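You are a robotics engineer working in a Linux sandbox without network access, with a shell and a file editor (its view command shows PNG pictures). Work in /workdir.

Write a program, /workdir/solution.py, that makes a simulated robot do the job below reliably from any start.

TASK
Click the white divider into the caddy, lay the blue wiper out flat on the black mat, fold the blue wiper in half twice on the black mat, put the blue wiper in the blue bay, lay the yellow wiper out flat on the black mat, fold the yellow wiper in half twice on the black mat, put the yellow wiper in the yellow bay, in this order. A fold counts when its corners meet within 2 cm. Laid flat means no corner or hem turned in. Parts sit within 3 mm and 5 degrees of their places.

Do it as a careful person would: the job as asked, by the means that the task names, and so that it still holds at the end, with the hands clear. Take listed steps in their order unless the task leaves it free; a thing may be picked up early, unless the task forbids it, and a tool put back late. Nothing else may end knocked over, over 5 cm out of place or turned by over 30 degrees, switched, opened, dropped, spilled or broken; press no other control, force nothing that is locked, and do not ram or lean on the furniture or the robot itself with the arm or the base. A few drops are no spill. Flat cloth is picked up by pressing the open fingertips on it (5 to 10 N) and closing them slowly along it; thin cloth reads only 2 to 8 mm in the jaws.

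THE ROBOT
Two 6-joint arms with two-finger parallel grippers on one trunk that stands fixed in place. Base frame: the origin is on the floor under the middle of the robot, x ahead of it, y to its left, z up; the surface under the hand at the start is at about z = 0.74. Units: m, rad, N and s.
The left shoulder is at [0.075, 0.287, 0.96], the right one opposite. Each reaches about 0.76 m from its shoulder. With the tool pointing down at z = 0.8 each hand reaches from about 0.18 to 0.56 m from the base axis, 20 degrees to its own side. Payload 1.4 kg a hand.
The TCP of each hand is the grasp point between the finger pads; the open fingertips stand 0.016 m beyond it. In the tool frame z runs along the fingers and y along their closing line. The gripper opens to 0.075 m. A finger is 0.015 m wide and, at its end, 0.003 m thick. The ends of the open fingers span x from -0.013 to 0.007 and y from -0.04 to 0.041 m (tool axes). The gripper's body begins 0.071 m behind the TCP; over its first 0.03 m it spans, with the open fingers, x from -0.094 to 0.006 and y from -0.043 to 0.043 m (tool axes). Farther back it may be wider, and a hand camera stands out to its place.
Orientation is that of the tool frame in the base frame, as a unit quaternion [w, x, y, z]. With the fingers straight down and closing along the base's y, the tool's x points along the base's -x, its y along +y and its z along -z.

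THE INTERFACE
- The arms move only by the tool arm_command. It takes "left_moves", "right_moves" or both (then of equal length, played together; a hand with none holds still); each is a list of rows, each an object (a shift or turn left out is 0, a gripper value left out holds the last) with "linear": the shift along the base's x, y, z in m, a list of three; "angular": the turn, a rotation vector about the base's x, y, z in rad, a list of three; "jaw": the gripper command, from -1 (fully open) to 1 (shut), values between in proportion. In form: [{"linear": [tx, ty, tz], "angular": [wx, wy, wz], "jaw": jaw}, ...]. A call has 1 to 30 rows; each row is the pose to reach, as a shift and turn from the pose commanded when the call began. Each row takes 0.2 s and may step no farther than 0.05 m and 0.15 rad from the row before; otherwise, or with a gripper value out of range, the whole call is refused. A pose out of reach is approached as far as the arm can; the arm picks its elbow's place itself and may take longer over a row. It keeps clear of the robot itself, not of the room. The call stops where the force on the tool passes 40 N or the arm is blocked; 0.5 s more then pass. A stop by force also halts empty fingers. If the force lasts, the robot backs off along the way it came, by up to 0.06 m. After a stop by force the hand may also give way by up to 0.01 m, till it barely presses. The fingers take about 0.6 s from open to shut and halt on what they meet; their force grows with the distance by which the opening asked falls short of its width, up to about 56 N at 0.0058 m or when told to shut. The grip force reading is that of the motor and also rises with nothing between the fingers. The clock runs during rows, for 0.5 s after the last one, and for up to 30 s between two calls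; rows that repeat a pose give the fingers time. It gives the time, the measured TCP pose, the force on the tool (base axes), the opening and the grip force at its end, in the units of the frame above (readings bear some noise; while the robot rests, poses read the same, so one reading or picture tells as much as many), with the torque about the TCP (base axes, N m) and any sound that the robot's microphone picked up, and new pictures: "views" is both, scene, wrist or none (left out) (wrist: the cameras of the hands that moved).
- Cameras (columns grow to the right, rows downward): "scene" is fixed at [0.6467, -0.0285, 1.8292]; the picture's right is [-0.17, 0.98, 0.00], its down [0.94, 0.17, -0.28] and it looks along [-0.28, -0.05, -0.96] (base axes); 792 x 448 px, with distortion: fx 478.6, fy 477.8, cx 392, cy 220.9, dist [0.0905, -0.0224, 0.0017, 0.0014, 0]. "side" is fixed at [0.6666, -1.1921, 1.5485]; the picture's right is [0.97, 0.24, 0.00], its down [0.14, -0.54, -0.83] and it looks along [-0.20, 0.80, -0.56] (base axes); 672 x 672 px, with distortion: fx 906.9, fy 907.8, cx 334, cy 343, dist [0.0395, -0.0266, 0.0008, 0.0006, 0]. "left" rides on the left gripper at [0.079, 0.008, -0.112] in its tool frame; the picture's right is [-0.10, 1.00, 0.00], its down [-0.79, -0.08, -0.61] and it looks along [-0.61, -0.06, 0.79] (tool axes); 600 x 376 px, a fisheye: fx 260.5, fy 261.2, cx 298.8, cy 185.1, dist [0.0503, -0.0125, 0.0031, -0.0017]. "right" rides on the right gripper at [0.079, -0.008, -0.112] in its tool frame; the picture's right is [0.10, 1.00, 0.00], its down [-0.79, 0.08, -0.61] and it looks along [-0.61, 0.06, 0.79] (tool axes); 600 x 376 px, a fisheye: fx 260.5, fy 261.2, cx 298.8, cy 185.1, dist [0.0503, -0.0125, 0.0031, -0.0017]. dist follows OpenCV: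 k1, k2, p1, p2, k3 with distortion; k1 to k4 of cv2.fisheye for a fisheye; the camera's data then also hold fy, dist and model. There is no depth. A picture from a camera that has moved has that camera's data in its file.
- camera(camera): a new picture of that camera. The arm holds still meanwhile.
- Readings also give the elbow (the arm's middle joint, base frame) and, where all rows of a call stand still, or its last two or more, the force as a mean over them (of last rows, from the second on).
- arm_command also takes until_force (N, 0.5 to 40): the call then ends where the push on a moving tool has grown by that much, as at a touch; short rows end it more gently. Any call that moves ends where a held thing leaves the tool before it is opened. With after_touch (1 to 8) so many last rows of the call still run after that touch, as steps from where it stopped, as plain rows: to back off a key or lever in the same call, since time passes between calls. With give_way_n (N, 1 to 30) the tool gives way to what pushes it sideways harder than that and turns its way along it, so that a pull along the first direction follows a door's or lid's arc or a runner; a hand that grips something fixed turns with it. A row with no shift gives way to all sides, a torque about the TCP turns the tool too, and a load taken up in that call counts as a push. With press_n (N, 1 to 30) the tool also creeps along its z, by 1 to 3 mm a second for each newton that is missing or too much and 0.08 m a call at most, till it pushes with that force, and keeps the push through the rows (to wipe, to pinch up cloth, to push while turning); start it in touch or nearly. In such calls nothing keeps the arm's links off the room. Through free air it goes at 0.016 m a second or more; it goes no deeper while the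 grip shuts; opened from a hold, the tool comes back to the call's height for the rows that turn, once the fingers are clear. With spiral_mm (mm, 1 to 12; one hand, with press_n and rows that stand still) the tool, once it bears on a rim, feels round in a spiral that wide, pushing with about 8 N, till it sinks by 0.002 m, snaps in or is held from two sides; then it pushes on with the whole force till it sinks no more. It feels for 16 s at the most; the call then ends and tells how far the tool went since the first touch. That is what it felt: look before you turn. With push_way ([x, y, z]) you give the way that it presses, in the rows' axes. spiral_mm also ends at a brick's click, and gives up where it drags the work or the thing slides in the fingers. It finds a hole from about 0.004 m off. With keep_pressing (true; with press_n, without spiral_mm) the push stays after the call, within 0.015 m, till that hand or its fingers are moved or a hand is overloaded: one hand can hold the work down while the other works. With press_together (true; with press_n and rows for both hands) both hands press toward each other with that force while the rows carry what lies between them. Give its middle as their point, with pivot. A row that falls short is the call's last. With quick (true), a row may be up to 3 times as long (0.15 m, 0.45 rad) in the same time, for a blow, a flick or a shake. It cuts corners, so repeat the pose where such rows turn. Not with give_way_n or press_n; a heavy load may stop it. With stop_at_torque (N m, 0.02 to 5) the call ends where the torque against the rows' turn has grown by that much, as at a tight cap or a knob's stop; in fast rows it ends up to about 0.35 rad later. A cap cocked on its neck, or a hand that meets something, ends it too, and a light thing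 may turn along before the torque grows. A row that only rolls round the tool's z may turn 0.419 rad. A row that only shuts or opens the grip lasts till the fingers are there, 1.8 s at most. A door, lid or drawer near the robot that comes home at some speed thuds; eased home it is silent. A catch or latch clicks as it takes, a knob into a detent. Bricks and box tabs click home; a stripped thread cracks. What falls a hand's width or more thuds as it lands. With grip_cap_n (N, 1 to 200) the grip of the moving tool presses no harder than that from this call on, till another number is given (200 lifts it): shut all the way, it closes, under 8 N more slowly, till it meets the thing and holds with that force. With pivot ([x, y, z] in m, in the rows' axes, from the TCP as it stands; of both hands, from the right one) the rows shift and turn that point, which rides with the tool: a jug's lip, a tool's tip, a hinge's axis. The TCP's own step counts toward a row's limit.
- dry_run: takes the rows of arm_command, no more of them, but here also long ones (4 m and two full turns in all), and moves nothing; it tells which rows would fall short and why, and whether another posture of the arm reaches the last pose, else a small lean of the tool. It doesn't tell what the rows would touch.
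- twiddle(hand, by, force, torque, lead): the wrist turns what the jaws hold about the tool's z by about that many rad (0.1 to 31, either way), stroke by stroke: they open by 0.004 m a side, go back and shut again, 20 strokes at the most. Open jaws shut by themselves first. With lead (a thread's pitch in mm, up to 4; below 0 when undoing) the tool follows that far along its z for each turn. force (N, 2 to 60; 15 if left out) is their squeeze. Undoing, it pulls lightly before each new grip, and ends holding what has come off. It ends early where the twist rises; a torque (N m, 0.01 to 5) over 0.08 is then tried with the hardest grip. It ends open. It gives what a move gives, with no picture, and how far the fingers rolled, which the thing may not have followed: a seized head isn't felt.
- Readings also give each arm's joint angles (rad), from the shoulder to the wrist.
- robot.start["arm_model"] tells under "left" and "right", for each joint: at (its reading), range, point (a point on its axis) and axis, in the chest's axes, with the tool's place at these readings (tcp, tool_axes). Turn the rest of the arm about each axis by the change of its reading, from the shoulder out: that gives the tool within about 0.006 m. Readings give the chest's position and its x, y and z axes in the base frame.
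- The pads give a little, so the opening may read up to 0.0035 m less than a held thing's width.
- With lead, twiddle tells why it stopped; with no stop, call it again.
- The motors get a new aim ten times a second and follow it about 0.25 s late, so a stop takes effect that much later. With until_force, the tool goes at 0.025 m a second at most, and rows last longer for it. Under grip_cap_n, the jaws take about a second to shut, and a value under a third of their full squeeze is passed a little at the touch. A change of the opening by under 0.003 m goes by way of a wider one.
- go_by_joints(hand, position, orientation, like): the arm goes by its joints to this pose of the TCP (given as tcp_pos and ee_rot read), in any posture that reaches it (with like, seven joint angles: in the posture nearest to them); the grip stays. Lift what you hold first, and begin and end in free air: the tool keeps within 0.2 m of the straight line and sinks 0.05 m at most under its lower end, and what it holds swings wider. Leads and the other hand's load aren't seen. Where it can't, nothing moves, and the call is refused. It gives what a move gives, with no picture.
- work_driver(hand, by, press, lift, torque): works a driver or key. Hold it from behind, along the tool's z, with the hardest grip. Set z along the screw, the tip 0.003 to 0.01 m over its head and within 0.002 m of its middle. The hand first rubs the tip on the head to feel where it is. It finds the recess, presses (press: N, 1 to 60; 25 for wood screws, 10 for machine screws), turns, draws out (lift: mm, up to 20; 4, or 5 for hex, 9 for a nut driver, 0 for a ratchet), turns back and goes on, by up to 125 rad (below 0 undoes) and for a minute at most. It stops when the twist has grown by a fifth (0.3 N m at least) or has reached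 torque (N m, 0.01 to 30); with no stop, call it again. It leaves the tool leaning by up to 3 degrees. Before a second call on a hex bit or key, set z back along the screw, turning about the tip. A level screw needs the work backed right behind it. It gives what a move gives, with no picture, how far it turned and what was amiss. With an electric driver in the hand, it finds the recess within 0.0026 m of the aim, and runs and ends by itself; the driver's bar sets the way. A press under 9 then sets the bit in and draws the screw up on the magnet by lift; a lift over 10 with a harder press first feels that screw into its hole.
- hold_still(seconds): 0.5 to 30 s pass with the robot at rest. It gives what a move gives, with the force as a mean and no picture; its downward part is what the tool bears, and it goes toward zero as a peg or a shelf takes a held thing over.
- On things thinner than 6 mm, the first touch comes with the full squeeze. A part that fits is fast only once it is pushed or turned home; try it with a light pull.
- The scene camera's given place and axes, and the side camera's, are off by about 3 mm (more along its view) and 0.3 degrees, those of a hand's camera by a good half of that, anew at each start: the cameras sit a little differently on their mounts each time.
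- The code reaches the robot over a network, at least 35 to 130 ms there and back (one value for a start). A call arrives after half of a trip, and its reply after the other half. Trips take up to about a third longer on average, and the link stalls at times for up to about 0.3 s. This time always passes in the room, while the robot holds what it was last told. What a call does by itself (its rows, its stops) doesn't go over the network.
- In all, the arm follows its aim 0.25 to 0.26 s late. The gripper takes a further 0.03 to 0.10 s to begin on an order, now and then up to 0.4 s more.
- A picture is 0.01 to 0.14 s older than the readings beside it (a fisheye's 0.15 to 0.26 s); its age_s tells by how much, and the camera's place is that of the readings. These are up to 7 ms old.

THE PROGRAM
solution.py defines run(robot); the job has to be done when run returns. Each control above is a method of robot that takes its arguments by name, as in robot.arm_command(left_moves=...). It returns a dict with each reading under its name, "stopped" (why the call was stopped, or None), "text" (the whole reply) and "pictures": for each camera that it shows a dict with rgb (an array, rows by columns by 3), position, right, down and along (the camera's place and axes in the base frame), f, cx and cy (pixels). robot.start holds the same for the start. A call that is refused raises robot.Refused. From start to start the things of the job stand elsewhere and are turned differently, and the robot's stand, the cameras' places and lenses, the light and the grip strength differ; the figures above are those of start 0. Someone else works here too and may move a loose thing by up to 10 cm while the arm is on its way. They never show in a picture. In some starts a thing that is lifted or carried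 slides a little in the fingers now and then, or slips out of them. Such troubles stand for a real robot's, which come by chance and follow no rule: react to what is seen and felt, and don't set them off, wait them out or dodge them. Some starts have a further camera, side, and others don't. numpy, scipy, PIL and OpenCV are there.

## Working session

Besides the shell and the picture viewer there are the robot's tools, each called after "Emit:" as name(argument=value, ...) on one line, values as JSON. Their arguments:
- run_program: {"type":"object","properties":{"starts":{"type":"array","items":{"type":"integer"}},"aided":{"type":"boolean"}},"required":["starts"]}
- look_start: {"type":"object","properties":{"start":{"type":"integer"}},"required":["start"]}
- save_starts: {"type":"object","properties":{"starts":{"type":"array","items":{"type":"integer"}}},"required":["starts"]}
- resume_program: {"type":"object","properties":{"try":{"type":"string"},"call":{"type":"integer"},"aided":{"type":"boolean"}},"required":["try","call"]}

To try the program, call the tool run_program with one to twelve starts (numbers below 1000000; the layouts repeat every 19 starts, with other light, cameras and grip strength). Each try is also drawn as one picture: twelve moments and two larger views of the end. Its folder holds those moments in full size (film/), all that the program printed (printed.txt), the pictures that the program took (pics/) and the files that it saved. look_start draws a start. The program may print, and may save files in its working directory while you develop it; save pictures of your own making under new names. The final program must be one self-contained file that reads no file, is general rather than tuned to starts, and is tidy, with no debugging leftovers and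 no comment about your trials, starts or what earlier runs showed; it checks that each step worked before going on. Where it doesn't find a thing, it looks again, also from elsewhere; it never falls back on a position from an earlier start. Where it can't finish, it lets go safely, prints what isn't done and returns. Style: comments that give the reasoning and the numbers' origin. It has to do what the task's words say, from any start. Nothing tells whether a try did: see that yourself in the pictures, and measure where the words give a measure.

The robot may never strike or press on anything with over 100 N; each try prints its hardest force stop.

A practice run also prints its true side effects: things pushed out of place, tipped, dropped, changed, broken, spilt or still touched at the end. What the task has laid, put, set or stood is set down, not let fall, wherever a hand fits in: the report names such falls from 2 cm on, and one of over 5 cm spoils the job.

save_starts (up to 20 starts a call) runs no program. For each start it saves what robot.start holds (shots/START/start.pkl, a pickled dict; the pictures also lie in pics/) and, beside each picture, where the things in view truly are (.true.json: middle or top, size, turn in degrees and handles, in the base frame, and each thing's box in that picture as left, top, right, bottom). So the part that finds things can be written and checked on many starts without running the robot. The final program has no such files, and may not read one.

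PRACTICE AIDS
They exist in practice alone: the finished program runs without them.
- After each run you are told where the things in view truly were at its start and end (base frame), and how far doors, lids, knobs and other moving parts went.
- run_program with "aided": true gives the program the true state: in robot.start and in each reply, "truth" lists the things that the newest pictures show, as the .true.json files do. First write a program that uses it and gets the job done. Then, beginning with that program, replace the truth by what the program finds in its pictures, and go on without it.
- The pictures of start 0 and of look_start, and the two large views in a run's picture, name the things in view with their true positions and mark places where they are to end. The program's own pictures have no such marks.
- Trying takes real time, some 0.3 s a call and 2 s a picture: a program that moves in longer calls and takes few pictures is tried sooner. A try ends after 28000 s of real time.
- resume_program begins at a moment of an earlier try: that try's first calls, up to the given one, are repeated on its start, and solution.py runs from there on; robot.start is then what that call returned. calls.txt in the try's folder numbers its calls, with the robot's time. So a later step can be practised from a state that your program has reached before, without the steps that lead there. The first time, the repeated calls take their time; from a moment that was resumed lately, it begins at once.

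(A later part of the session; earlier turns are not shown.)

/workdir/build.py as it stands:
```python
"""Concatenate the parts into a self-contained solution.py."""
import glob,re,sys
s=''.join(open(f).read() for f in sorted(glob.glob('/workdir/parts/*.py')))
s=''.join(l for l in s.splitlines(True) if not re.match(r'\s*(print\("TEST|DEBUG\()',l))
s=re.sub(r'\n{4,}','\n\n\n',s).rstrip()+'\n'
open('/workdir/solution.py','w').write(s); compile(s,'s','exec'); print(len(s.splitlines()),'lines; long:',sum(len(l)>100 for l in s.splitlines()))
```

```bash
cd /workdir && wc -l parts/* dev.py an.py build.py solution.py && cat an.py && cat dev.py && cat solution.py
```

```text
   132 parts/10_geometry.py
    98 parts/20_landmarks.py
   336 parts/30_arms.py
   187 parts/40_bench.py
   202 parts/50_divider.py
   145 parts/60_outline.py
   205 parts/70_handling.py
   217 parts/75_flat.py
   155 parts/80_fold.py
   139 parts/85_stow.py
   209 dev.py
   116 an.py
     6 build.py
     6 solution.py
  2153 total
import json,glob,sys,numpy as np,re,cv2,os
from numpy.linalg import norm
A=np.array
def dirs(*runs): return [d for n in runs for d in sorted(glob.glob('/workdir/runs/%03d_*'%int(n)),key=lambda d:int(d.split('start')[-1]))]
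def recs(d): return [json.loads(l) for l in open(d+'/rec.jsonl')] if os.path.exists(d+'/rec.jsonl') else []
def spread(C): return max(norm(A(p)-q) for p in C for q in C)*1e3
def frame(a): a=np.radians(a); return A([[np.cos(a),-np.sin(a),0],[np.sin(a),np.cos(a),0],[0,0,1]])*1e3
def I(x): return ' '.join('%3d'%v for v in np.round(np.ravel(x)))
def attempts(d):
    """one dict per fold attempt; corner order LF, UF, UN, LN"""
    out=[]
    for r in recs(d):
        if r['l']=='flat':
            C=A(r['C']); c=C-C.mean(0); nr,fr,fl,nl=np.argsort(np.arctan2(c[:,1],c[:,0])); out.append(dict(O=[nr,fr,fl,nl],o=[nr,fr,fl,nl],col=r['col'],s=d.split('start')[-1],d=d,all=[])); out[-1]['O']=[nl,fl,fr,nr]
        if out and out[-1]['col']==r['col']: out[-1][r['l']]=r; out[-1]['all'].append(r)
    return out
def sheet(items,h=200,W=1950):
    rows=[[]]; w=0
    for it in items:
        if it is None:
            if rows[-1]: rows.append([]); w=0
            continue
        f,l=it; im=cv2.imread(f) if isinstance(f,str) else f; im=cv2.resize(im,(im.shape[1]*h//im.shape[0],h),interpolation=cv2.INTER_AREA); cv2.putText(im,l,(2,12),0,0.42,(0,0,0),3); cv2.putText(im,l,(2,12),0,0.42,(255,255,255),1)
        if w+im.shape[1]>W: rows.append([]); w=0
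        rows[-1].append(im); w+=im.shape[1]
    rows=[np.hstack(r) for r in rows if r]; W=max(r.shape[1] for r in rows); cv2.imwrite('/workdir/tmp/a.png',np.vstack([np.pad(r,((0,0),(0,W-r.shape[1]),(0,0))) for r in rows]))
def table(*runs):
    rows=[]
    print('start shear | fold1 d far,near lat far,near | same turned | lat after crease | G first,before,held,taut xL xR eL eR | end UF UN LN (lat) spread top | stowed')
    for d in dirs(*runs):
        for a in attempts(d):
            C=A(a['flat']['C'])[a['o']]; v=C[2]+C[3]-C[0]-C[1]; v/=norm(v); V=re.search('VARIANT '+a['col']+' (.)',open(d+'/log.txt').read()); o='%s%4s%s@%-3d'%(V[1] if V else '',a['s'],a['col'][0],a.get('strip',a['flat'])['call'])+I(A([C[2]-C[3]+C[1]-C[0]])@v*500)
            for s in [a[l] for l in('fold1','strip') if l in a]:
                B=frame(s['angle']+90*(s['sides'][1]>s['sides'][0])); g=lambda r:A(r['C'])[a['O']]@B; S=g(s); o+='|'+I(A([S[1]-S[0],S[2]-S[3]]).T[:2])
            G=lambda S:(S[0]-S[1]+S[2]-S[3])[0]; L=lambda l:[r for r in a['all'] if r['l']==l]
            if 'crease' in a: S=g(a['crease']); o+='|'+I(A([S[1]-S[0],S[2]-S[3]]).T[1])
            if 'taut_r' in a: o+='|'+I([G(g(r)) for r in (L('tips_r')[0],[r for r in L('tips_r') if r['gap'][1]>0.02][-1],a['held'],a['taut_r'])])+' x%d%d'%(len(L('crease')),len(L('held')))+I([2*((A(a['tips_l']['tip'])@B)[0]-g(a['tips_l'])[:,0].mean()),norm((g(a['taut_r'])-A(a['taut_r']['tip'])@B)[:,:2],axis=1)@[-.5,-.5,.5,.5]])
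            if 'fold2' in a: S=g(a['fold2']); S=S-S[0]; o+='|'+I(S[1:,0])+' ('+I(S[1:,1])+') =%2.0f %2.0f'%(spread(S/1e3),a['fold2']['top']*1e3-743)
            if 'stow' in a: o+='|'+I([spread(r['C']) for r in L('stow')][1:])
            rows.append(o)
    print('\n'.join(sorted(rows)))
def notes(*runs):
    for d in dirs(*runs):
        t=open(d+'/log.txt').read() if os.path.exists(d+'/log.txt') else open(d+'/printed.txt').read(); R=recs(d)
        ev=[re.sub(r' the |; (trying again|starting over)\.| wiper( flat| away)?|Not done.*',' ',l).strip() for l in t.split('\n') if re.match(r'(Laying|Folding|Unfolding|Putting|Divider|Giving|\w*Error)',l)]
        print(d.split('start')[-1],'done',t.count('Done:'),'sees',[sum(r['l']=='see' and r['col']==c for r in R) for c in('blue','yellow')],re.sub(' +',' ','; '.join('%s%s'%(e,' x%d'%ev.count(e) if ev.count(e)>1 else '') for e in dict.fromkeys(ev)))[:260])
def show(run,start,pat='.',h=160,col=''):
    it=[]
    for s in str(start).split(','):
        for d in [d for d in dirs(run) if s=='all' or d.endswith('start'+s.rstrip('by'))]:
            it+=[(d+'/'+r['im'],'%s %s#%d'%(d.split('start')[-1],r['l'],r['call'])) for r in recs(d) if 'im' in r and re.match(pat,r['l']) and (s[-1] not in 'by' or r['col'][0]==s[-1])]+[None]*(s!='all')
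    sheet(it,int(h))
def runs(rs,pat='.',h=200):
    it=[]
    for d in dirs(*rs.split(',')): it+=[(d+'/'+r['im'],'%s %s#%d'%(d.split('/')[-1].replace('start',''),r['l'],r['call'])) for r in recs(d) if 'im' in r and re.match(pat,r['l'])]+[None]
    sheet(it,int(h))
def folds(*runs):
    print('start flat sides shear | fold1 U-L far(al,lat) near | free Ufar-Lfar z | end rel Lfar: Ufar; Lnear; Unear = spread top | sides | stowed')
    for d in dirs(*runs):
        for a in attempts(d):
            C=A(a['flat']['C'])[a['o']]; o='%4s%s@%-3d'%(a['s'],a['col'][0],a['flat']['call'])+I(norm(np.roll(C,-1,0)-C,axis=1)*1e3-285)+' s'+I((norm(C[0]-C[2])-norm(C[1]-C[3]))*707)
            nr,fr,fl,nl=a['o']; z='held_r1' in a; O=[fr,nr,fl,nl] if z else [nl,fl,nr,fr]; o+=' Z' if z else ' M'
            s=a.get('strip') or a.get('fold1')
            if s:
                B=frame(s['angle']+(-90 if z else 90)*(s['sides'][1]>s['sides'][0])); S=A(s['C'])[O]@B; o+='|'+I((S[1]-S[0])[:2])+','+I((S[3]-S[2])[:2])
                g=lambda l:A(a[l]['C'])[O]*1e3
                if 'free_r2' in a: S=g('free_r2'); o+=' |'+I(S[1]-S[0])
                if 'fold2' in a: S=g('fold2'); S=S-[*S[0,:2],743]; o+=' |'+';'.join(I(x) for x in S[1:])+' =%3.0f %2.0f |'%(spread(S/1e3),a['fold2']['top']*1e3-743)+I(A(a['fold2']['sides'])*1e3-140)
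                if 'stow' in a: o+=' |'+I([spread(r['C']) for r in a['all'] if r['l']=='stow'][1:])
            print(o)
def flats(*runs):
    for d in dirs(*runs):
        o=d.split('start')[-1]+': '
        for l in open(d+'/log.txt'):
            if l.startswith('TEST quad'):
                v=[float(x) for x in re.findall(r'-?[\d.]+',l)]; o+='(%d)'%(v[0]*100) if v[0]<0.85 else '(k%d b%d w%d s%d)'%(285-min(v[1:5]),max(v[5:9]),v[9],v[11])
            elif l.startswith('TEST smooth'): o+=''.join(re.findall(r'\d',l.split(']')[0]))
            elif l.startswith(('TEST hang','TEST tow l','TEST tow r','TEST swivel','TEST fetch')): o+=l[5].upper()+''.join(x[0].lower() for x in re.findall('Nip|Scoop',l))
            elif l.startswith('Laying'): o+='!'
            elif re.match(r'REC \d+ flat',l): o+=' // '
        print(o)
def tips(run,n=24):
    """the worst corners of the accepted flat states"""
    it=[]
    for d in dirs(run):
        for a in attempts(d):
            r=a['flat']; Q=A(r['Q']); C=A(r['C']); im=cv2.imread(d+'/'+r['im']); m=Q.mean(0)
            for i,q in enumerate(Q):
                c=C[norm(C-q,axis=1).argmin()]; off=(C-C.mean(0))[norm(C-q,axis=1).argmin()]; inn=(norm((q-m)[:2])-norm(off[:2]))*1e3; y,x=((q+(m-q)*0.06-m)[:2]/0.38*300+150)
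                it.append((inn+c[2]*1e3-744,cv2.resize(cv2.getRectSubPix(im,(44,44),(x,y)),(160,160),interpolation=cv2.INTER_CUBIC),'%s%s.%d in%d z%d b%d'%(a['s'],a['col'][0],i,inn,c[2]*1e3-743,r['blunt'][i]*1e3)))
    it.sort(key=lambda x:-x[0]); sheet([x[1:] for x in it[:int(n)]],160)
def stages(run,start,pat='.'):
    for d in dirs(run):
        for a in attempts(d):
            if a['s']+a['col'][0] in start.split(',') or start=='all':
                for r in a['all']:
                    if re.match(pat,r['l']): print('%s %-9s'%(a['s']+a['col'][0],r['l']),' |'.join(I(c) for c in A(r['C'])[a['o']]*1e3-[0,0,743]),' '.join(k+' '+I(A(r[k])*1e3-[0,0,743]) for k in('corner','tip') if k in r))
def gees(*runs):
    print('per right look: gap z: m far,near e')
    for d in dirs(*runs):
        for a in attempts(d):
            if 'taut_r' not in a: continue
            s=a['strip']; B=frame(s['angle']); S0=A(s['C'])[a['O']]@B; V=re.search('VARIANT '+a['col']+' (.)',open(d+'/log.txt').read()); o=(V[1] if V else '')+' '+a['s']+a['col'][0]
            for r in a['all']:
                if r['l'] in('tips_r','taut_r'): S=A(r['C'])[a['O']]@B; t=A(r['tip'])@B; D=S-S0; o+=' |%d z%d: %d,%d e%d'%(r['gap'][1]*1e3,t[2]-743,(D[0]-D[1])[0],(D[2]-D[3])[0],2*(t[0]-S[:,0].mean()))
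            print(o)
def mirror(*runs):
    print('near minus far half (mean of plies), along,lat: mirror at taut | hung (+apart) | down | end || m far near: hung, down, end')
    for d in dirs(*runs):
        for a in attempts(d):
            if 'taut_r' not in a or 'fold2' not in a: continue
            B=frame(a['strip']['angle']); g=lambda l:A(a[l]['C'])[a['O']]@B; R=A(a['taut_r']['tip'])@B; Lt=A(a['taut_l']['tip'])@B; v=(Lt-R)[:2]; sp=norm(v); v/=sp; u=A([v[1],-v[0]]); V=re.search('VARIANT '+a['col']+' (.)',open(d+'/log.txt').read())
            T=(g('taut_r')-R)[:,:2]; f,n=T[:2].mean(0),T[2:].mean(0); D=lambda S:S[2:].mean(0)-S[:2].mean(0); H=g('hung2'); m=lambda x:I([x[0]-x[1],x[3]-x[2]])
            print((V[1] if V else ''),a['s']+a['col'][0],I([-(n@u)-f@u,(n-f)@v]),'|',I([-D(H)[2],D(H)[1],D(H)[0]]),'|',I(D(g('down'))[:2]),'|',I(D(g('fold2'))[:2]),'||',m(-H[:,2]),',',m(g('down')[:,0]),',',m(g('fold2')[:,0]),'| line %d span %d inset'%(np.degrees(np.arctan2(-v[0],v[1])),sp),I([f@v,n@v]),'len',I([f@u]))
if __name__=='__main__':
    os.system('date +%T'); [globals()[f](*sys.argv[2:]) for f in sys.argv[1].split('+')]
"""Development layer: loads the parts, logs to log.txt, keeps the truth."""
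import glob, time, os, re, builtins, pickle, traceback
for _f in sorted(glob.glob('/workdir/parts/*.py')): exec(compile(open(_f).read(),_f,'exec'))
A=np.array
np.set_printoptions(suppress=True,linewidth=200,precision=4)
_log=None
def print(*a):
    global _log
    if _log is None: _log=open('log.txt','w')
    builtins.print(*a,file=_log,flush=True)
TRUTH={}
class Spy:
    def __init__(s,robot): s.r=robot; s.start=robot.start; s.Refused=robot.Refused; s.n=0; s.t=robot.start.get('t',0); s.keep(robot.start)
    def keep(s,r):
        for x in r.get('truth',[]): TRUTH[x['name']]=x
    def __getattr__(s,name):
        def f(**kw):
            t0=time.time(); r=getattr(s.r,name)(**kw); s.n+=1; s.keep(r)
            if name=='arm_command':
                who='/'.join(x.name for x in traceback.extract_stack()[:-1] if x.name not in('play','g','<module>','_run_code','_run_module_as_main','run','move'))[-26:]
                o=''
                for h in HANDS:
                    if h+'_moves' in kw: o+=' | %s %s F%s gap %.1f g%.0f'%(h[0],r[h+'_tcp_pos'],r.get(h+'_mean force',r[h+'_force']),r[h+'_finger_gap']*1e3,r[h+'_grasp_force'])
                print('#%d %s t%.0f(+%.1f)'%(s.n,who,r['t'],r['t']-s.t)+o); s.t=r['t']
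                for l in r['text'].split('\n'):
                    if not l.startswith(('t:','left_','right_','chest','left joints','right joints','stops so far')): print('      >>',l[:170])
            return r
        return f
_learn=Hand.learn
def learn(s,tip,turn,e,sp):
    g=s.error(tip,turn); _learn(s,tip,turn,e,sp); n=s.error(tip,turn)
    print('   look',s.name[0],np.degrees(n[:3]).round(1),(n[3:]*1e3).round(1),'change',np.degrees(n[:3]-g[:3]).round(1),((n-g)[3:]*1e3).round(1),'sd %.1f'%(np.sqrt(np.diag(sp)[3:].max())*1e3))
Hand.learn=learn
def guard(f):
    def g(robot):
        try: f(Spy(robot))
        except Exception: print(traceback.format_exc()); builtins.print('EXC')
    return g
def seed(): return int(re.search(r'start(\d+)',os.getcwd()).group(1))
def own(name): return A(TRUTH[name+' wiper']['own_corners'])
def show(n):
    t=TRUTH.get(n+' wiper')
    if t: print('   TRUTH',n,t['own_corners'],t['lies_open'],t['top_z'])
_n=[0]
def save(im,label=''):
    im=np.ascontiguousarray(np.clip(im,0,255).astype(np.uint8)); cv2.putText(im,label,(4,im.shape[0]-6),0,0.45,(255,255,255),1)
    _n[0]+=1; cv2.imwrite('s%03d.png'%_n[0],im[:,:,::-1]); print('SNAP',_n[0],label)
import json
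def d_mask(f,name):
    v=(f[...,2]-f[...,0])/(f[...,2]+f[...,0]+20); return v>0.25 if name=='blue' else v<-0.38
def runno(): return int(re.search(r'(\d+)_start',os.getcwd()).group(1))
def must(ok):
    if not ok: raise Trouble('short')
def fix_start(robot):
    if 'arm_model' not in robot.start: robot.start['arm_model']=pickle.load(open('/workdir/shots/%d/start.pkl'%(seed()%19),'rb'))['arm_model']
def spread(C): return max(norm(A(p)-q) for p in C for q in C)*1e3
HOOK={}
def DEBUG(what,s,*a):
    if what in HOOK: HOOK[what](s,*a)
LAST=[None]; _ov=Workplace.overview
def ov(s): LAST[0]=_ov(s); return LAST[0]
Workplace.overview=ov
def rec(s,label,im=None,**kw):
    t=TRUTH.get('%s wiper'%s.colour); _n[0]+=1; d=dict(i=_n[0],l=label,col=s.colour,call=s.arms.robot.n,t=s.arms.reply['t'],gap=[s.arms.gap(h) for h in HANDS],sq=[s.arms.squeeze(h) for h in HANDS],**kw)
    if t: d.update(C=A(t['own_corners'])+s.bench.mat-TRUTH['black mat']['top'],open=t['lies_open'],top=t['top_z'])
    if im is not None: d['im']='p%03d.jpg'%_n[0]; cv2.imwrite(d['im'],np.clip(im,0,255).astype(np.uint8)[...,::-1],[1,92])
    with open('rec.jsonl','a') as f: f.write(json.dumps(d,default=lambda x:np.round(x,4).tolist())+'\n')
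    print('REC',_n[0],label)
def keep(s,c,label):
    pickle.dump((dict(c,rgb=np.clip(c['rgb'],0,255).astype(np.uint8)),dict(TRUTH),s.bench.__dict__),open('k%03d_%s_%s.pkl'%(_n[0],s.colour,label),'wb'))
def top(s,m=None,r=0.25,px=300):
    m=s.bench.mat+[0,0.03+0.15*(s.outline is not None and s.outline.middle[1]>s.bench.mat[1]+0.2),0] if m is None else m
    v=TopView(LAST[0],m-r,m+r,0.746,2*r/px); im=np.clip(v.rgb,0,255).astype(np.uint8)
    if s.colour+' wiper' in TRUTH:
        for p in own(s.colour)+s.bench.mat-TRUTH['black mat']['top']: cv2.circle(im,tuple(np.round(v.cell(p)).astype(int)),1,(255,0,0),-1)
    return im
_see=Handling.see
def see(s):
    o=_see(s)
    if isinstance(s,(LayFlat,ShakeOut)): q=Quad(o); rec(s,'see',top(s),share=o.share,sides=q.sides,blunt=q.bluntness,wav=q.waviness,Q=q.corners); keep(s,LAST[0],'see')
    return o
Handling.see=see
def quadrec(l,r): return lambda s,q:(rec(s,l,top(s,q.middle,r),share=s.outline.share,sides=q.sides,blunt=q.bluntness,wav=q.waviness,Q=q.corners,angle=q.angle),keep(s,LAST[0],l))
def wrist(l,h='right',crop=np.s_[20:320,130:470]): return lambda s,*a:rec(s,l,s.arms.picture(h)['rgb'][crop]*1.3,tip=s.arms.where(h)[0])
def closeup(s,q):
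    quadrec('fold2',0.12)(s,q); a=s.arms; k=q.corners[0]; yaw=q.angle+45
    a.travel({'right':s.hand['right'].pose(at(k+toward(yaw)*0.06,MAT_Z+0.035),yaw,30)},gap=OPEN,views='wrist'); c=a.look('right'); x,y=np.clip(project(c,k),70,[530,300]).astype(int)
    rec(s,'close',cv2.resize(c['rgb'][y-70:y+70,x-70:x+70]*1.3,None,fx=2,fy=2),Q=q.corners); keep(s,c,'close')
def tips(s,c,h): rec(s,'tips_'+h[0],c['rgb'][40:300,120:480]*1.3,tip=c['hand'][0]); h=='right' and keep(s,c,'tips')
_pp={}
def _scooped(s,G):
    for h in G:
        if s.arms.gap(h)<0.0008 or isinstance(s,Stow): rec(s,'scoop_'+h[0],s.arms.picture(h)['rgb'][40:260,190:410]*1.3)
HOOK.update(flat=quadrec('flat',0.19),fold1=quadrec('fold1',0.17),strip=quadrec('strip',0.17),fold2=closeup,tips=tips,ruck=wrist('ruck'),held=lambda s,q:rec(s,'held'),hung2=wrist('hung2'),scooped=_scooped,
    wall=wrist('wall'),stow=lambda s,c,oh:rec(s,'stow',top(s,s.bay+[0,0.15,0],0.28),oh=oh,bay=s.bay))
HOOK['in']=wrist('in')
whole=run
def watch(s,l,target=None):
    """picture from the right hand (and truth)"""
    c=s.arms.picture('right'); im=c['rgb']
    if target is not None:
        x,y=np.clip(project(c,target),110,[490,266]).astype(int); im=im[y-110:y+110,x-110:x+110]
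    rec(s,l,im); res(s,l)
def res(s,l):
    C=own(s.colour)[s.order]; C=spun(C-at(C[0],0.743),-getattr(s,'ang',0)); print('RES %-8s'%l,' | '.join('%4d %4d %3d'%tuple(c) for c in C*1e3),'= %.0f top %.0f open %.2f'%(spread(C),TRUTH[s.colour+' wiper']['top_z']*1e3-743,TRUTH[s.colour+' wiper']['lies_open']))
def order(s):
    C=own(s.colour); i=np.argsort(-C[:,0]); f,n=i[:2],i[2:]; s.order=[*f[np.argsort(-C[f,2])],*n[np.argsort(C[n,2])]]

def stage(l,h='right'): return lambda s,*a:(rec(s,l,s.arms.picture(h)['rgb'][0:300,130:470]),hasattr(s,'order') and res(s,l))
def free(s,cam,h,c):
    x,y=np.clip(project(cam,c),80,[520,296]).astype(int); im=cam['rgb'].copy(); cv2.circle(im,tuple(project(cam,c).round().astype(int)),1,(255,0,0),-1); rec(s,'free_'+h[0],im[y-80:y+80,x-80:x+80],corner=c); keep(s,cam,'free_'+h[0])
    if h=='right' and hasattr(s,'order'): res(s,'free'); print('RES   seen',((c-own(s.colour)[s.order[0]]-s.bench.mat+TRUTH['black mat']['top'])*1e3).round())
def fold2_bed(robot,**kw):
    fix_start(robot); s=SecondFold(Workplace(robot),kw.pop('col','yellow' if seed()==63 else 'blue')); P.update(kw)
    q=Quad(_see(s)); order(s); res(s,'strip')
    HOOK.update({l:stage(l) for l in('pressed','held','hung','down','open')},free=free)
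    s.take(q); s.lay(q); _see(s); rec(s,'end',top(s,s.outline.middle,0.12)); res(s,'end'); return s
dev_see=_see
def nearest(s,c):
    C=own(s.colour)+s.bench.mat-TRUTH['black mat']['top']; return C[norm(C-c,axis=1).argmin()]
def mark(s,cam,h,M,offs):
  for (c,_),off in zip(M,offs):
    if s.colour+' wiper' in TRUTH: t=nearest(s,c+off); print('MARK',h[0],type(s).__name__,((c-t)[:2]*1e3).round(),((c+off-t)[:2]*1e3).round())
    if not isinstance(s,LayFlat): free(s,cam,h,c+off,'mark_')
def free(s,cam,h,c,l='free_'):
    x,y=np.clip(project(cam,c),60,[540,316]).astype(int); im=cam['rgb']*1.3; cv2.circle(im,tuple(project(cam,c).round().astype(int)),1,(255,0,0),-1); rec(s,l+h[0]+str(s.PLIES),im[y-60:y+60,x-60:x+60],corner=c); keep(s,cam,l+h[0]+str(s.PLIES))
def both(l):
    def f(s,*a):
        if isinstance(s,Fold):
            for h in HANDS[s.PLIES-1:]: rec(s,l+'_'+h[0]+str(s.PLIES),s.arms.picture(h)['rgb'][30:270,180:420]*1.3,tip=s.arms.where(h)[0])
    return f
HOOK.update(mark=mark,free=free,held=both('held'),down=both('down'),open=both('open'))
def stow_bed(robot,col='blue',**kw):
    fix_start(robot); P.update(kw); s=Stow(Workplace(robot),col)
    if col=='yellow': s.bench.empty_bays.remove('blue')
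    s.run()
    for r in map(json.loads,open('rec.jsonl')):
        C=A(r['C']); C=spun(C-at(C[0],0.743),0 if r['l'].startswith('scoop') or r['i']==1 else 90); print('RES %-8s'%r['l'],' | '.join('%4d %4d %3d'%tuple(c) for c in C*1e3),'= %.0f top %.0f'%(spread(C),r['top']*1e3-743))
def closeup(s,q):
    quadrec('fold2',0.12)(s,q); a=s.arms; k=q.corners[1]
    a.travel({'right':s.hand['right'].pose(at(k+spun([-0.03,0.05,0],q.angle),MAT_Z+0.04),q.angle+100,25)},gap=OPEN,views='wrist'); c=a.look('right'); x,y=np.clip(project(c,k),70,[530,300]).astype(int)
    rec(s,'close',cv2.resize(c['rgb'][y-70:y+70,x-70:x+70]*1.3,None,fx=2,fy=2),Q=q.corners); keep(s,c,'close')
def _down(s):
    c=s.arms.look('right'); rec(s,'down',c['rgb'][20:320,100:500]*1.3,tip=c['hand'][0],ltip=s.arms.where('left')[0]); keep(s,c,'down')
HOOK.update(fold2=closeup,held=lambda s,q:rec(s,'held',ltip=s.arms.where('left')[0]),ruck=lambda s,q:rec(s,'ruck'),down=_down,crease=lambda s,q:s.around_tips('left',q))
def lab(robot,variants,**kw):
    """both wipers, no divider; the variant goes by start and colour"""
    P.update(most=0.2,tries=1,rounds=12,stows=4); P.update(kw); base=dict(P); w=Workplace(robot); DividerStep(w).run()
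    for k,col in enumerate(BAYS):
        i=(seed()+k*(1+seed()//len(variants)%max(len(variants)-1,1)))%len(variants); P.update(base); P.update(variants[i]); print('VARIANT',col,i)
        try: fold_neatly(w,col); Stow(w,col).run(); print('Done:',col)
        except Trouble as t: print('Giving up:',t); return
def snap(s,name,*objs):
    a=s.arms; pickle.dump((s.bench.__dict__,{h:(a.hand[h].sightings,a.hand[h].weights) for h in HANDS},a.commanded,a.tint,a.grey_patch,{k:v for k,v in s.__dict__.items() if k in('order','ang','colour','outline','other')},objs),open('/workdir/tmp/state_%s.pkl'%name,'wb')); print('RES snap',name,a.robot.n)
def restore(robot,name,cls):
    fix_start(robot); b,H,c,t,g,d,objs=pickle.load(open('/workdir/tmp/state_%s.pkl'%name,'rb')); w=Workplace.__new__(Workplace); a=w.arms=Arms(robot); w.bench=Bench.__new__(Bench); w.bench.__dict__=b
    for h in HANDS: a.hand[h].sightings,a.hand[h].weights=H[h]
    a.commanded,a.tint,a.grey_patch,a.landmarks=c,t,g,w.bench.landmarks; s=cls(w,d['colour']); s.__dict__.update(d); return (s,*objs)
def gee(s,l,h='right'):
    c=s.arms.picture(h); rec(s,l,c['rgb'][60:300,150:450]*1.3); C=spun(own(s.colour)[s.order],-s.ang)*1e3; t=spun(s.arms.where(h)[0]-s.bench.mat+TRUTH['black mat']['top'],-s.ang)*1e3
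    print('RES %-8s gap %4.1f F %4.1f z %4.1f | m far %3.0f near %3.0f | len %3.0f e %3.0f | lat %3.0f %3.0f %3.0f top %.0f'%(l,s.arms.gap(h)*1e3,s.arms.push(h),t[2]-743,C[1,0]-C[0,0],C[2,0]-C[3,0],C[0,0]-C[2,0],2*(t[0]-C[:,0].mean()),*(C[1:,1]-C[0,1]),TRUTH[s.colour+' wiper']['top_z']*1e3-743))
def to_hover(s,q,up=0.055,tilt=-35,inset=0.02):
    a=s.arms; across=toward(q.angle+90); held,left=a.where('left')[0],tool(q.angle-90,LOW_TILT)
    s.carry({'left':(held+up*UP,left)},speed=0.06); right=tool(q.angle-90,tilt)
    a.travel({'right':(at(q.corners[:2].mean(0)+0.01*across,MAT_Z+0.055),right)},gap=0.074,views='wrist')
    tip,pts=s.around_tips('right',q); mid=(pts[:,0].min()+pts[:,0].max())/2
    hem=max(pts[np.abs(pts[:,0]-mid-side*0.047)<0.003,1].min(initial=0.04) for side in(1,-1))
    spot=at(tip+spun([mid,hem+inset,0],q.angle),MAT_Z+0.012)
    a.move({'right':[(spot+h*UP,right) for h in(0.03,0)]},speed=0.05,views='wrist'); a.look('right'); gee(s,'hover'); return spot,right
def _taut(s,q):
    for h in HANDS: c=s.arms.look(h); rec(s,'taut_'+h[0],c['rgb'][20:320,60:540]*1.3,tip=c['hand'][0]); keep(s,c,'taut'+h[0])
HOOK.update(taut=_taut,crease=lambda s,q:rec(s,'crease'))
def peek(s,h,k,l,yaw=None,H=0.03,r=50):
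    a=s.arms; hand=s.hand[h]; yaw=hand.bearing(k) if yaw is None else yaw
    a.travel({h:hand.pose(at(k+toward(yaw)*0.025,MAT_Z+H),yaw,25)},gap=OPEN,views='wrist'); return spot_pic(s,h,k,l,r)
def spot_pic(s,h,k,l,r=50):
    c=s.arms.look(h); x,y=np.clip(project(c,k),r,[600-r,376-r]).astype(int); rec(s,l,cv2.resize(c['rgb'][y-r:y+r,x-r:x+r]*1.4,None,fx=3,fy=3,interpolation=cv2.INTER_CUBIC))
    t=nearest(s,k); print('RES %-8s corner'%l,(spun(t-at(k,0.743),-getattr(s,'ang',0))*1e3).round(),'tip',(spun(s.arms.where(h)[0]-at(k,0.743),-getattr(s,'ang',0))*1e3).round(),'F %.1f gap %.1f'%(s.arms.push(h),s.arms.gap(h)*1e3)); return c
def ply(s,l):
    C=spun(own(s.colour)[s.order],-s.ang)*1e3; t=[spun(s.arms.where(h)[0]-s.bench.mat+TRUTH['black mat']['top'],-s.ang)*1e3 for h in HANDS]
    print('RES %-7s gap %2.0f z %2.0f | m %3.0f %3.0f | len %3.0f eL %3.0f eR %3.0f | lat %3.0f %3.0f %3.0f top %.0f span %.0f inset %.0f'%(l,s.arms.gap('right')*1e3,t[1][2]-743,C[0,0]-C[1,0],C[2,0]-C[3,0],C[0,0]-C[3,0],*(2*(x[0]-C[:,0].mean()) for x in t),*(C[1:,1]-C[0,1]),TRUTH[s.colour+' wiper']['top_z']*1e3-743,t[0][1]-t[1][1],t[1][1]-C[:,1].mean()))
def fold2_bed(robot,col='blue',src=223,**kw):
    import an
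    fix_start(robot); s=SecondFold(Workplace(robot),col); P.update(kw); q=Quad(_see(s)); s.ang=q.angle
    if col=='yellow': s.bench.empty_bays.remove('blue')
    s.order=[a for a in an.attempts('/workdir/runs/%03d_start%d'%(src,seed())) if a['col']==col][0]['O']; ply(s,'strip')
    def hook(l):
        old=HOOK.get(l); HOOK[l]=lambda s,*a:((wrist(l)(s) if l in('ruck','lifted','tent') else old(s,*a)),ply(s,l))
    for l in('tips','ruck','lifted','tent'): hook(l)
    s.lay(q,s.take(q)); q2=Quad(_see(s)); closeup(s,q2)
    C=spun(own(col)[s.order],-s.ang)*1e3; C-=C[0]; print('RES end',C[1:,0].round(),C[1:,1].round(),'= %.0f top %.0f'%(spread(C/1e3),TRUTH[col+' wiper']['top_z']*1e3-743)); return s
def bed(robot,col='blue',src=223,**kw):
    import an
    fix_start(robot); s=SecondFold(Workplace(robot),col); P.update(kw); q=Quad(_see(s)); s.ang=q.angle
    if col=='yellow': s.bench.empty_bays.remove('blue')
    s.order=[a for a in an.attempts('/workdir/runs/%03d_start%d'%(src,seed())) if a['col']==col][0]['O']; ply(s,'strip'); return s,q
def finish(s):
    q2=Quad(_see(s)); closeup(s,q2); C=spun(own(s.colour)[s.order],-s.ang)*1e3; C-=C[0]; print('RES end',C[1:,0].round(),C[1:,1].round(),'= %.0f top %.0f'%(spread(C/1e3),TRUTH[s.colour+' wiper']['top_z']*1e3-743),(q2.sides*1e3).round())
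def side(s,l):
    for h in HANDS: rec(s,l+h[0],s.arms.picture(h)['rgb'][0:330,130:470]*1.3)
    if 'side' in s.arms.robot.r.start.get('cams',['side']):
        try: c=s.arms.picture('side'); x,y=np.clip(project(c,s.arms.where('right')[0]-0.04*UP),90,580).astype(int); rec(s,l+'S',c['rgb'][y-90:y+90,x-90:x+90]*1.3)
        except Exception: pass
    C=spun(own(s.colour)[s.order],-s.ang)*1e3; print('RES %-7s'%l,(C[1:]-C[0]).T.round().tolist(),'z',round(C[0,2]-743))
def rel(s,l):
    C=spun(own(s.colour)[s.order]-at(s.bench.mat,0.743),-s.ang)*1e3; o=C[0].round(); C-=C[0]; print('RES %-8s'%l,o,C[1:,0].round(),C[1:,1].round(),'= %.0f top %.0f'%(spread(C/1e3),TRUTH[s.colour+' wiper']['top_z']*1e3-743))
HOOK.update(ruck=lambda s,q:rec(s,'ruck',s.arms.picture('right')['rgb'][0:300,130:470]*1.3,tip=s.arms.where('right')[0],ltip=s.arms.where('left')[0]),
    taut=lambda s,q:[rec(s,'taut_'+h[0],tip=s.arms.where(h)[0]) for h in HANDS])
HOOK.pop('down')
import sys; sys.path.insert(0,'/workdir')
from dev import *
@guard
def run(robot):
    far=dict(off=0.032,tipbite=0.046,skew=-1)
    lab(robot,[dict(),dict(ruck=0.016,**far),dict(ruck=0.028,light=0.013),dict(light=0.013,**far)],rounds=16,stows=6)
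```

```bash
cd /workdir && cat parts/80_fold.py parts/85_stow.py
```

```text
class FirstFold(Handling):
    """Lift the flat wiper by the middles of its side hems: its halves then hang equally long."""

    def run(self):
        quad = Quad(self.see())
        DEBUG("flat", self, quad)
        middles = {"left": quad.corners[2:].mean(0), "right": quad.corners[:2].mean(0)}
        across = heading(middles["left"] - middles["right"])
        self.pinch({name: self.hand[name].pose(
            self.surface(middles[name] - SIDE[name] * MARGIN * toward(across)),
            across - 90 - 90 * SIDE[name], 15) for name in HANDS},
            {name: [(quad.corners[i], quad.outs[i]) for i in ends] for name, ends in zip(HANDS, ((2, 3), (0, 1)))})
        drop = WIPER_SIDE / 2 - 0.01
        crease = self.on_mat(SecondFold.PLACE - [0.02, 0, 0], WIPER_SIDE / 2, WIPER_SIDE)
        crease[0] -= WIPER_SIDE / 4 - 0.01

        def path(*stations):
            return {name: [self.hand[name].leaning(
                crease + [ahead, SIDE[name] * (WIPER_SIDE / 2 - MARGIN + 0.004), height],
                tool(-90 * SIDE[name], 15)) for ahead, height in stations] for name in HANDS}

        self.arms.rise(HANDS, 0.06, speed=0.08)
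        self.carry(path((drop - 0.03, drop + 0.025), (drop + 0.12, drop + 0.02)), speed=0.08, rest=4)
        DEBUG("hung1", self)
        self.carry(path((drop + 0.04, drop - 0.012), (drop - 0.02, drop - 0.04), (0.02, 0.014),
                        (0, 0.007)), speed=0.07)
        self.let_go(HANDS, 0.035)
        self.check()

    def check(self):
        """Corners that miss each other by 2 cm lengthen the strip by that, or widen it by half."""
        quad = Quad(self.see())
        print("TEST fold1", round(self.outline.share, 3), (quad.sides * 1e3).round(), (quad.bluntness * 1e3).round(), round(quad.waviness * 1e3))
        DEBUG("fold1", self, quad)
        across = 2 * (quad.sides[::2].max() - WIPER_SIDE / 2 + PLY)
        need(np.hypot(max(across, 0), quad.sides[1] - WIPER_SIDE) < 0.02 and self.outline.share > 0.45,
             "the corners of the first fold do not meet")


class SecondFold(Handling):
    """Gather the strip's middle into a ruck, lift it by that, and draw its halves out together.

    So no finger comes near the corners, where a grip would leave a lasting crease.
    """

    PLIES = 2
    # Lying so, the strip is within both hands' reach from its sides, and of their wrists' roll.
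    PLACE, ANGLE = np.array([0.44, -0.03, MAT_Z]), 12
    INSET, WIDE, RUCK = 0.017, OPEN - 0.001, 0.036

    def run(self):
        quad = self.line_up()
        drop = self.take(quad)
        self.lay(quad, drop)
        self.check()

    def line_up(self):
        """Turn the strip clockwise to lie ahead, with its open side on the right."""
        wish = np.maximum(self.PLACE, self.bench.mat - [1, 0.04, 1])  # room beside the caddy
        place = self.on_mat(wish, WIPER_SIDE, WIPER_SIDE / 2)
        for _ in range(4):
            quad = Quad(self.see())
            angle = quad.angle + 90 * (quad.sides[1] > quad.sides[0])
            DEBUG("strip", self, quad)
            if abs(angle - self.ANGLE) < 7 and np.all(abs(quad.middle - place) < (0.02, 0.03, 1)):
                return quad
            spots = quad.middle + spun([[0.07, 0.04, 0], [-0.09, -0.04, 0]], angle)
            self.turn(quad.middle, place, spots, self.ANGLE - angle)
        raise Trouble("the strip cannot be turned")

    def open_corners(self, quad):
        """The far and the near end of the open side, from the right fingertips, in its own axes."""
        cam = self.arms.look("right")
        tip = cam["hand"][0]
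        view = TopView(cam, tip - (0.2, 0.11, 0), tip + (0.2, 0.11, 0), MAT_Z + 2 * PLY, 0.0007)
        points = view.points[morph(cloth_mask(view, self.colour), cv2.MORPH_OPEN, 2)]
        need(len(points) > 1000, "the strip is not in view")
        points = spun(points - tip, -quad.angle)
        corners = np.array([points[np.argsort(points @ [end, -1, 0])[-3:]].mean(0) for end in (1, -1)])
        print("TEST corners", (corners[:, :2] * 1e3).round().tolist())
        DEBUG("tips", self, cam, "right")
        return corners

    def centre(self, quad):
        """Step the pressing right fingertips along the strip till they span its middle."""
        for _ in range(3):
            step = self.open_corners(quad)[:, 0].mean() + P["bias"]
            need(abs(step) < 0.025, "it has been moved")
            if abs(step) < 0.0015:
                return
            self.hop(step * toward(quad.angle))

    def hop(self, shift, gap=None):
        tip, turn = self.arms.commanded["right"]
        self.arms.glide({"right": (tip + 0.014 * UP, turn)}, speed=0.05)
        self.arms.glide({"right": [(tip + shift + z * UP, turn) for z in (0.02, 0.02, 0.008)]}, speed=0.05, gap=gap)
        self.arms.stay(["right"], [None] * 4, press_n=P["F"], views="wrist")

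    def take(self, quad):
        """Gives the length that is left free on either side of the right hand's grip."""
        arms, across = self.arms, toward(quad.angle + 90)
        self.touch({"left": (self.surface(quad.corners[2:].mean(0) - self.INSET * across + P["lbias"] * toward(quad.angle)), tool(quad.angle - 90, 31)),
                    "right": (self.surface(quad.corners[:2].mean(0) + self.INSET * across + P["bias"] * toward(quad.angle)), tool(quad.angle - 90, -33))},
                   self.WIDE, P["F"])
        self.centre(quad)
        rows = {name: [(tip + SIDE[name] * min(k / 2, 1) * P["pull"] * across, turn, gap)
                       for k, gap in enumerate([self.WIDE, *np.linspace(self.WIDE, P["ruck"], 7), P["ruck"]])]
                for name, (tip, turn) in arms.commanded.items()}
        arms.play(rows, press_n=P["F"], views="wrist")
        DEBUG("ruck", self, quad)
        arms.rise(HANDS, P["light"], speed=0.04, rest=1)
        DEBUG("lifted", self, quad)
        arms.stay(HANDS, [*np.linspace(P["ruck"], P["hold"], 5)[1:], P["hold"], P["hold"]], views="wrist")
        corners = self.open_corners(quad)
        DEBUG("held", self, quad)
        self.check_grip(HANDS)
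        DEBUG("taut", self, quad)
        return (WIPER_SIDE - self.WIDE) / 2 + 0.005

    def lay(self, quad, drop):
        arms, drops = self.arms, {"left": (WIPER_SIDE - P["lwide"]) / 2 + 0.005, "right": drop}
        middle = self.on_mat(at((0.41, quad.middle[1] - 0.01), MAT_Z), WIPER_SIDE / 2 + 0.02, WIPER_SIDE / 2)
        turns = {"left": tool(quad.angle - 90, 33), "right": tool(quad.angle - 85, -28)}

        def pose(name, ahead, height, slope):
            """slope: how far the cloth below the grips has swung from hanging to trailing."""
            along = Rotation.from_euler("y", -slope, degrees=True).apply(-UP) * (0.11 - drops[name])
            place = along + [ahead, SIDE[name] * (quad.sides[1::2].mean() / 2 - self.INSET - P["slack"]), height]
            return self.hand[name].leaning(middle + spun(place, quad.angle),
                                           lean(turns[name], quad.angle + 180, min(slope, P["roll"])))

        def path(*stations):
            return {name: [pose(name, *station) for station in stations] for name in HANDS}

        start = (quad.middle - middle) @ toward(quad.angle)
        self.carry(path((start, 0.08, 0), (start + 0.02, 0.15, 0), (0.175, 0.145, 0)), speed=0.07, rest=4)
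        DEBUG("hung2", self)
        self.carry(path((0.11, 0.1, 10), (0.04, 0.075, 25), (-0.03, 0.022, 70), (-0.04, 0.014, 85)), speed=0.07)
        DEBUG("down", self)
        arms.stay(HANDS, [0.022, 0.032, 0.032])
        arms.glide({name: (tip - turn.apply([0, 0, 0.05]), turn) for name, (tip, turn) in arms.commanded.items()},
                   speed=0.05, gap=0.035)
        arms.move({name: self.hand[name].leaning(arms.where(name)[0] + [0, 0.04 * SIDE[name], 0.06],
                                                 tool(-60, 10)) for name in HANDS})

    def check(self):
        quad = Quad(self.see())
        DEBUG("fold2", self, quad)
        need(quad.sides.max() < P["most"] and self.outline.share > 0.2, "the corners of the second fold do not meet")


P = dict(F=4, light=0.008, hold=0.0, off=0.016, tipbite=0.036, skew=1, lbias=0.009, bias=0.008, up=0.075, inward=0.0, pull=0.006, roll=30, hover=0.003, ruck=0.022, lwide=0.074, slack=0.0,
         most=0.158, tries=5, shear=0.003, sbite=0.031, aside=0.0, towz=0.03, over=0.06, end=0.065, rounds=40)




class ShakeOut(Handling):
    """Undo a poor fold: hung from a corner of its top ply, the wiper falls open."""

    def run(self):
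        hand, drop = self.hand["right"], WIPER_SIDE * 2 ** 0.5 - 0.05
        quad = Quad(self.see())
        corner = quad.corners[1]  # after either fold, the far right one is the cloth's own
        spot = corner + 0.05 * unit(quad.middle - corner)
        self.pinch({"right": hand.pose(self.surface(spot) + PLY * UP, hand.bearing(spot), 10)})
        self.trail("right", drop)


class Stow(Handling):
    """Tow the folded wiper by its second crease over the caddy's wall: so it cannot fall open."""

    PLIES = 4
    HOLD = 0.0  # this opening holds the crease with about 5 N and does not shift its plies

    def __init__(self, work, colour):
        super().__init__(work, colour)
        self.crease = 180  # the heading in which the second crease lies from the wiper's middle
        self.bay = self.way = None

    def run(self):
        bench = self.bench
        bench.empty_bays.remove(self.colour)
        for _ in range(P.get("stows",10)):
            cam = self.work.overview()
            bench.find_caddy(cam)
            self.bay, self.way = bench.bay(self.colour), wrap(bench.caddy_angle, 180) - 90
            self.outline, overhang = Outline.find(cam, bench, self.colour), self.overhang(cam)
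            DEBUG("stow", self, cam, overhang)
            if not overhang and not self.outline:
                return
            try:
                if overhang:
                    self.free(overhang)
                elif self.line_up(Quad(self.outline)):
                    self.tow(Quad(self.outline))
            except Trouble as trouble:
                print(f"Putting the {self.colour} wiper away: {trouble}; trying again.")
                self.put_down()
        raise Trouble("it is not inside its bay")

    def overhang(self, cam):
        """How far the cloth reaches back over the wall that it is towed across; 0 if it is off it."""
        view = TopView(cam, self.bay - 0.25, self.bay + 0.25, CADDY_RIM_Z, 0.002)
        points = view.points[morph(cloth_mask(view, self.colour), cv2.MORPH_OPEN, 2)]
        back = (self.bay - points) @ toward(self.way) - CADDY_SIZE[1] / 2
        return back.max() if np.sum((back > 0.004) & (back < 0.01)) > 5 else 0

    def free(self, overhang):
        """Slide cloth that lies across the wall off it, to the side on which most of it lies."""
        wall, inside = -CADDY_SIZE[1] / 2, WIPER_SIDE / 2 - overhang
        stroke = (wall + inside - 0.04, 0.05) if inside > 0.06 else (wall - overhang + 0.02, -0.26)
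        self.outline = None
        self.slide({"right": self.along("right", self.bay + np.outer(stroke, toward(self.way)))})

    def line_up(self, quad):
        """Whether it lies before its bay with the crease ahead. If not, it is slid there."""
        self.crease += wrap(quad.angle - self.crease, 90)
        self.crease = self.way + wrap(self.crease - self.way)
        way = toward(self.way)
        place = self.bay - way * max((self.bay[1] + 0.05) / way[1], 0.3)
        place[0] = np.clip(place[0], 0.33, 0.5)  # as far as both hands can bring it
        angle = wrap(heading(self.bay - 0.1 * way - place) - self.crease)
        print("TEST stage", round(angle), quad.middle - place)
        if abs(angle) < 15 and norm(quad.middle - place) < 0.04:
            return True
        spots = quad.middle + np.outer([0.065, -0.065], toward(90 - angle / 2))
        self.turn(quad.middle, place, spots, angle)
        self.crease += angle
        return False

    def tow(self, quad):
        hand, way = self.hand["right"], toward(self.way)
        edge = quad.corners[np.argsort(quad.corners @ toward(self.crease))[2:]].mean(0)
        pin = self.surface(edge - P["sbite"] * toward(self.crease) + P["aside"] * toward(self.crease - 90))
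        bay = self.bay + P["aside"] * toward(self.way - 90)
        # It swings round behind the hand like a trailer, on a curve that leaves along the
        # crease's heading and ends square to the wall.
        gate = bay - 0.15 * way
        reach = norm(gate - pin) / 3
        knots = np.array([pin, pin + reach * toward(self.crease), gate - reach * way, gate])
        poses = [(at(np.array([(1 - t) ** 3, 3 * t * (1 - t) ** 2, 3 * t * t * (1 - t), t ** 3]) @ knots,
                     MAT_Z + P["towz"]), mix(self.crease, self.way, min(1.3 * t, 1)) + 90) for t in np.linspace(0, 1, 8)]
        # Lifted by the time it gets to the wall, the crease goes on nearly to the far wall.
        poses += [(at(bay + ahead * way, CADDY_FLOOR_Z + height), self.way + 90) for ahead, height in
                  ((-0.11, P["over"]), (-0.03, P["over"]), (0.03, 0.04), (P["end"], 0.018))]
        tilt = max(need(hand.least_tilt(*pose), "the bay is out of reach") for pose in poses)
        print("TEST tow tilt", tilt)
        self.scoop({"right": Scoop(pin - 3 * PLY * UP, self.crease, poses[0][1], tilt, P["sbite"])}, self.HOLD)
        poses = [(place, tool(yaw, tilt)) for place, yaw in poses]
        self.carry({"right": poses[:-3]}, speed=0.06, views="wrist")
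        self.crease = self.way
        self.arms.look("right")
        DEBUG("wall", self)
        self.carry({"right": poses[-3:]}, speed=0.06, rest=2)
        DEBUG("in", self)
        self.let_go(["right"], 0.03)


def fold_neatly(work, colour):
    for _ in range(P.get("tries", 5)):
        LayFlat(work, colour).run()
        try:
            FirstFold(work, colour).run()
            return SecondFold(work, colour).run()
        except Trouble as trouble:
            print(f"Folding the {colour} wiper: {trouble}; starting over.")
        shake = ShakeOut(work, colour)
        for _ in range(3):
            shake.put_down()
            try:
                shake.run()
                break
            except Trouble as trouble:
                print(f"Unfolding the {colour} wiper: {trouble}.")
    raise Trouble("its corners do not meet")


def run(robot):
    steps = [("click the divider in", lambda: DividerStep(work).run())]
    for colour in BAYS:
        steps += [(f"lay out and fold the {colour} wiper", lambda c=colour: fold_neatly(work, c)),
                  (f"put the {colour} wiper in its bay", lambda c=colour: Stow(work, c).run())]
    work = None
    try:
        work = Workplace(robot)
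        while steps:
            steps[0][1]()
            print("Done:", steps.pop(0)[0])
    except (Trouble, robot.Refused) as trouble:
        print(f"Giving up: {trouble}. Not done: {'; '.join(name for name, _ in steps)}.")
        if work:
            Handling(work, None).put_down()
            work.park()
```

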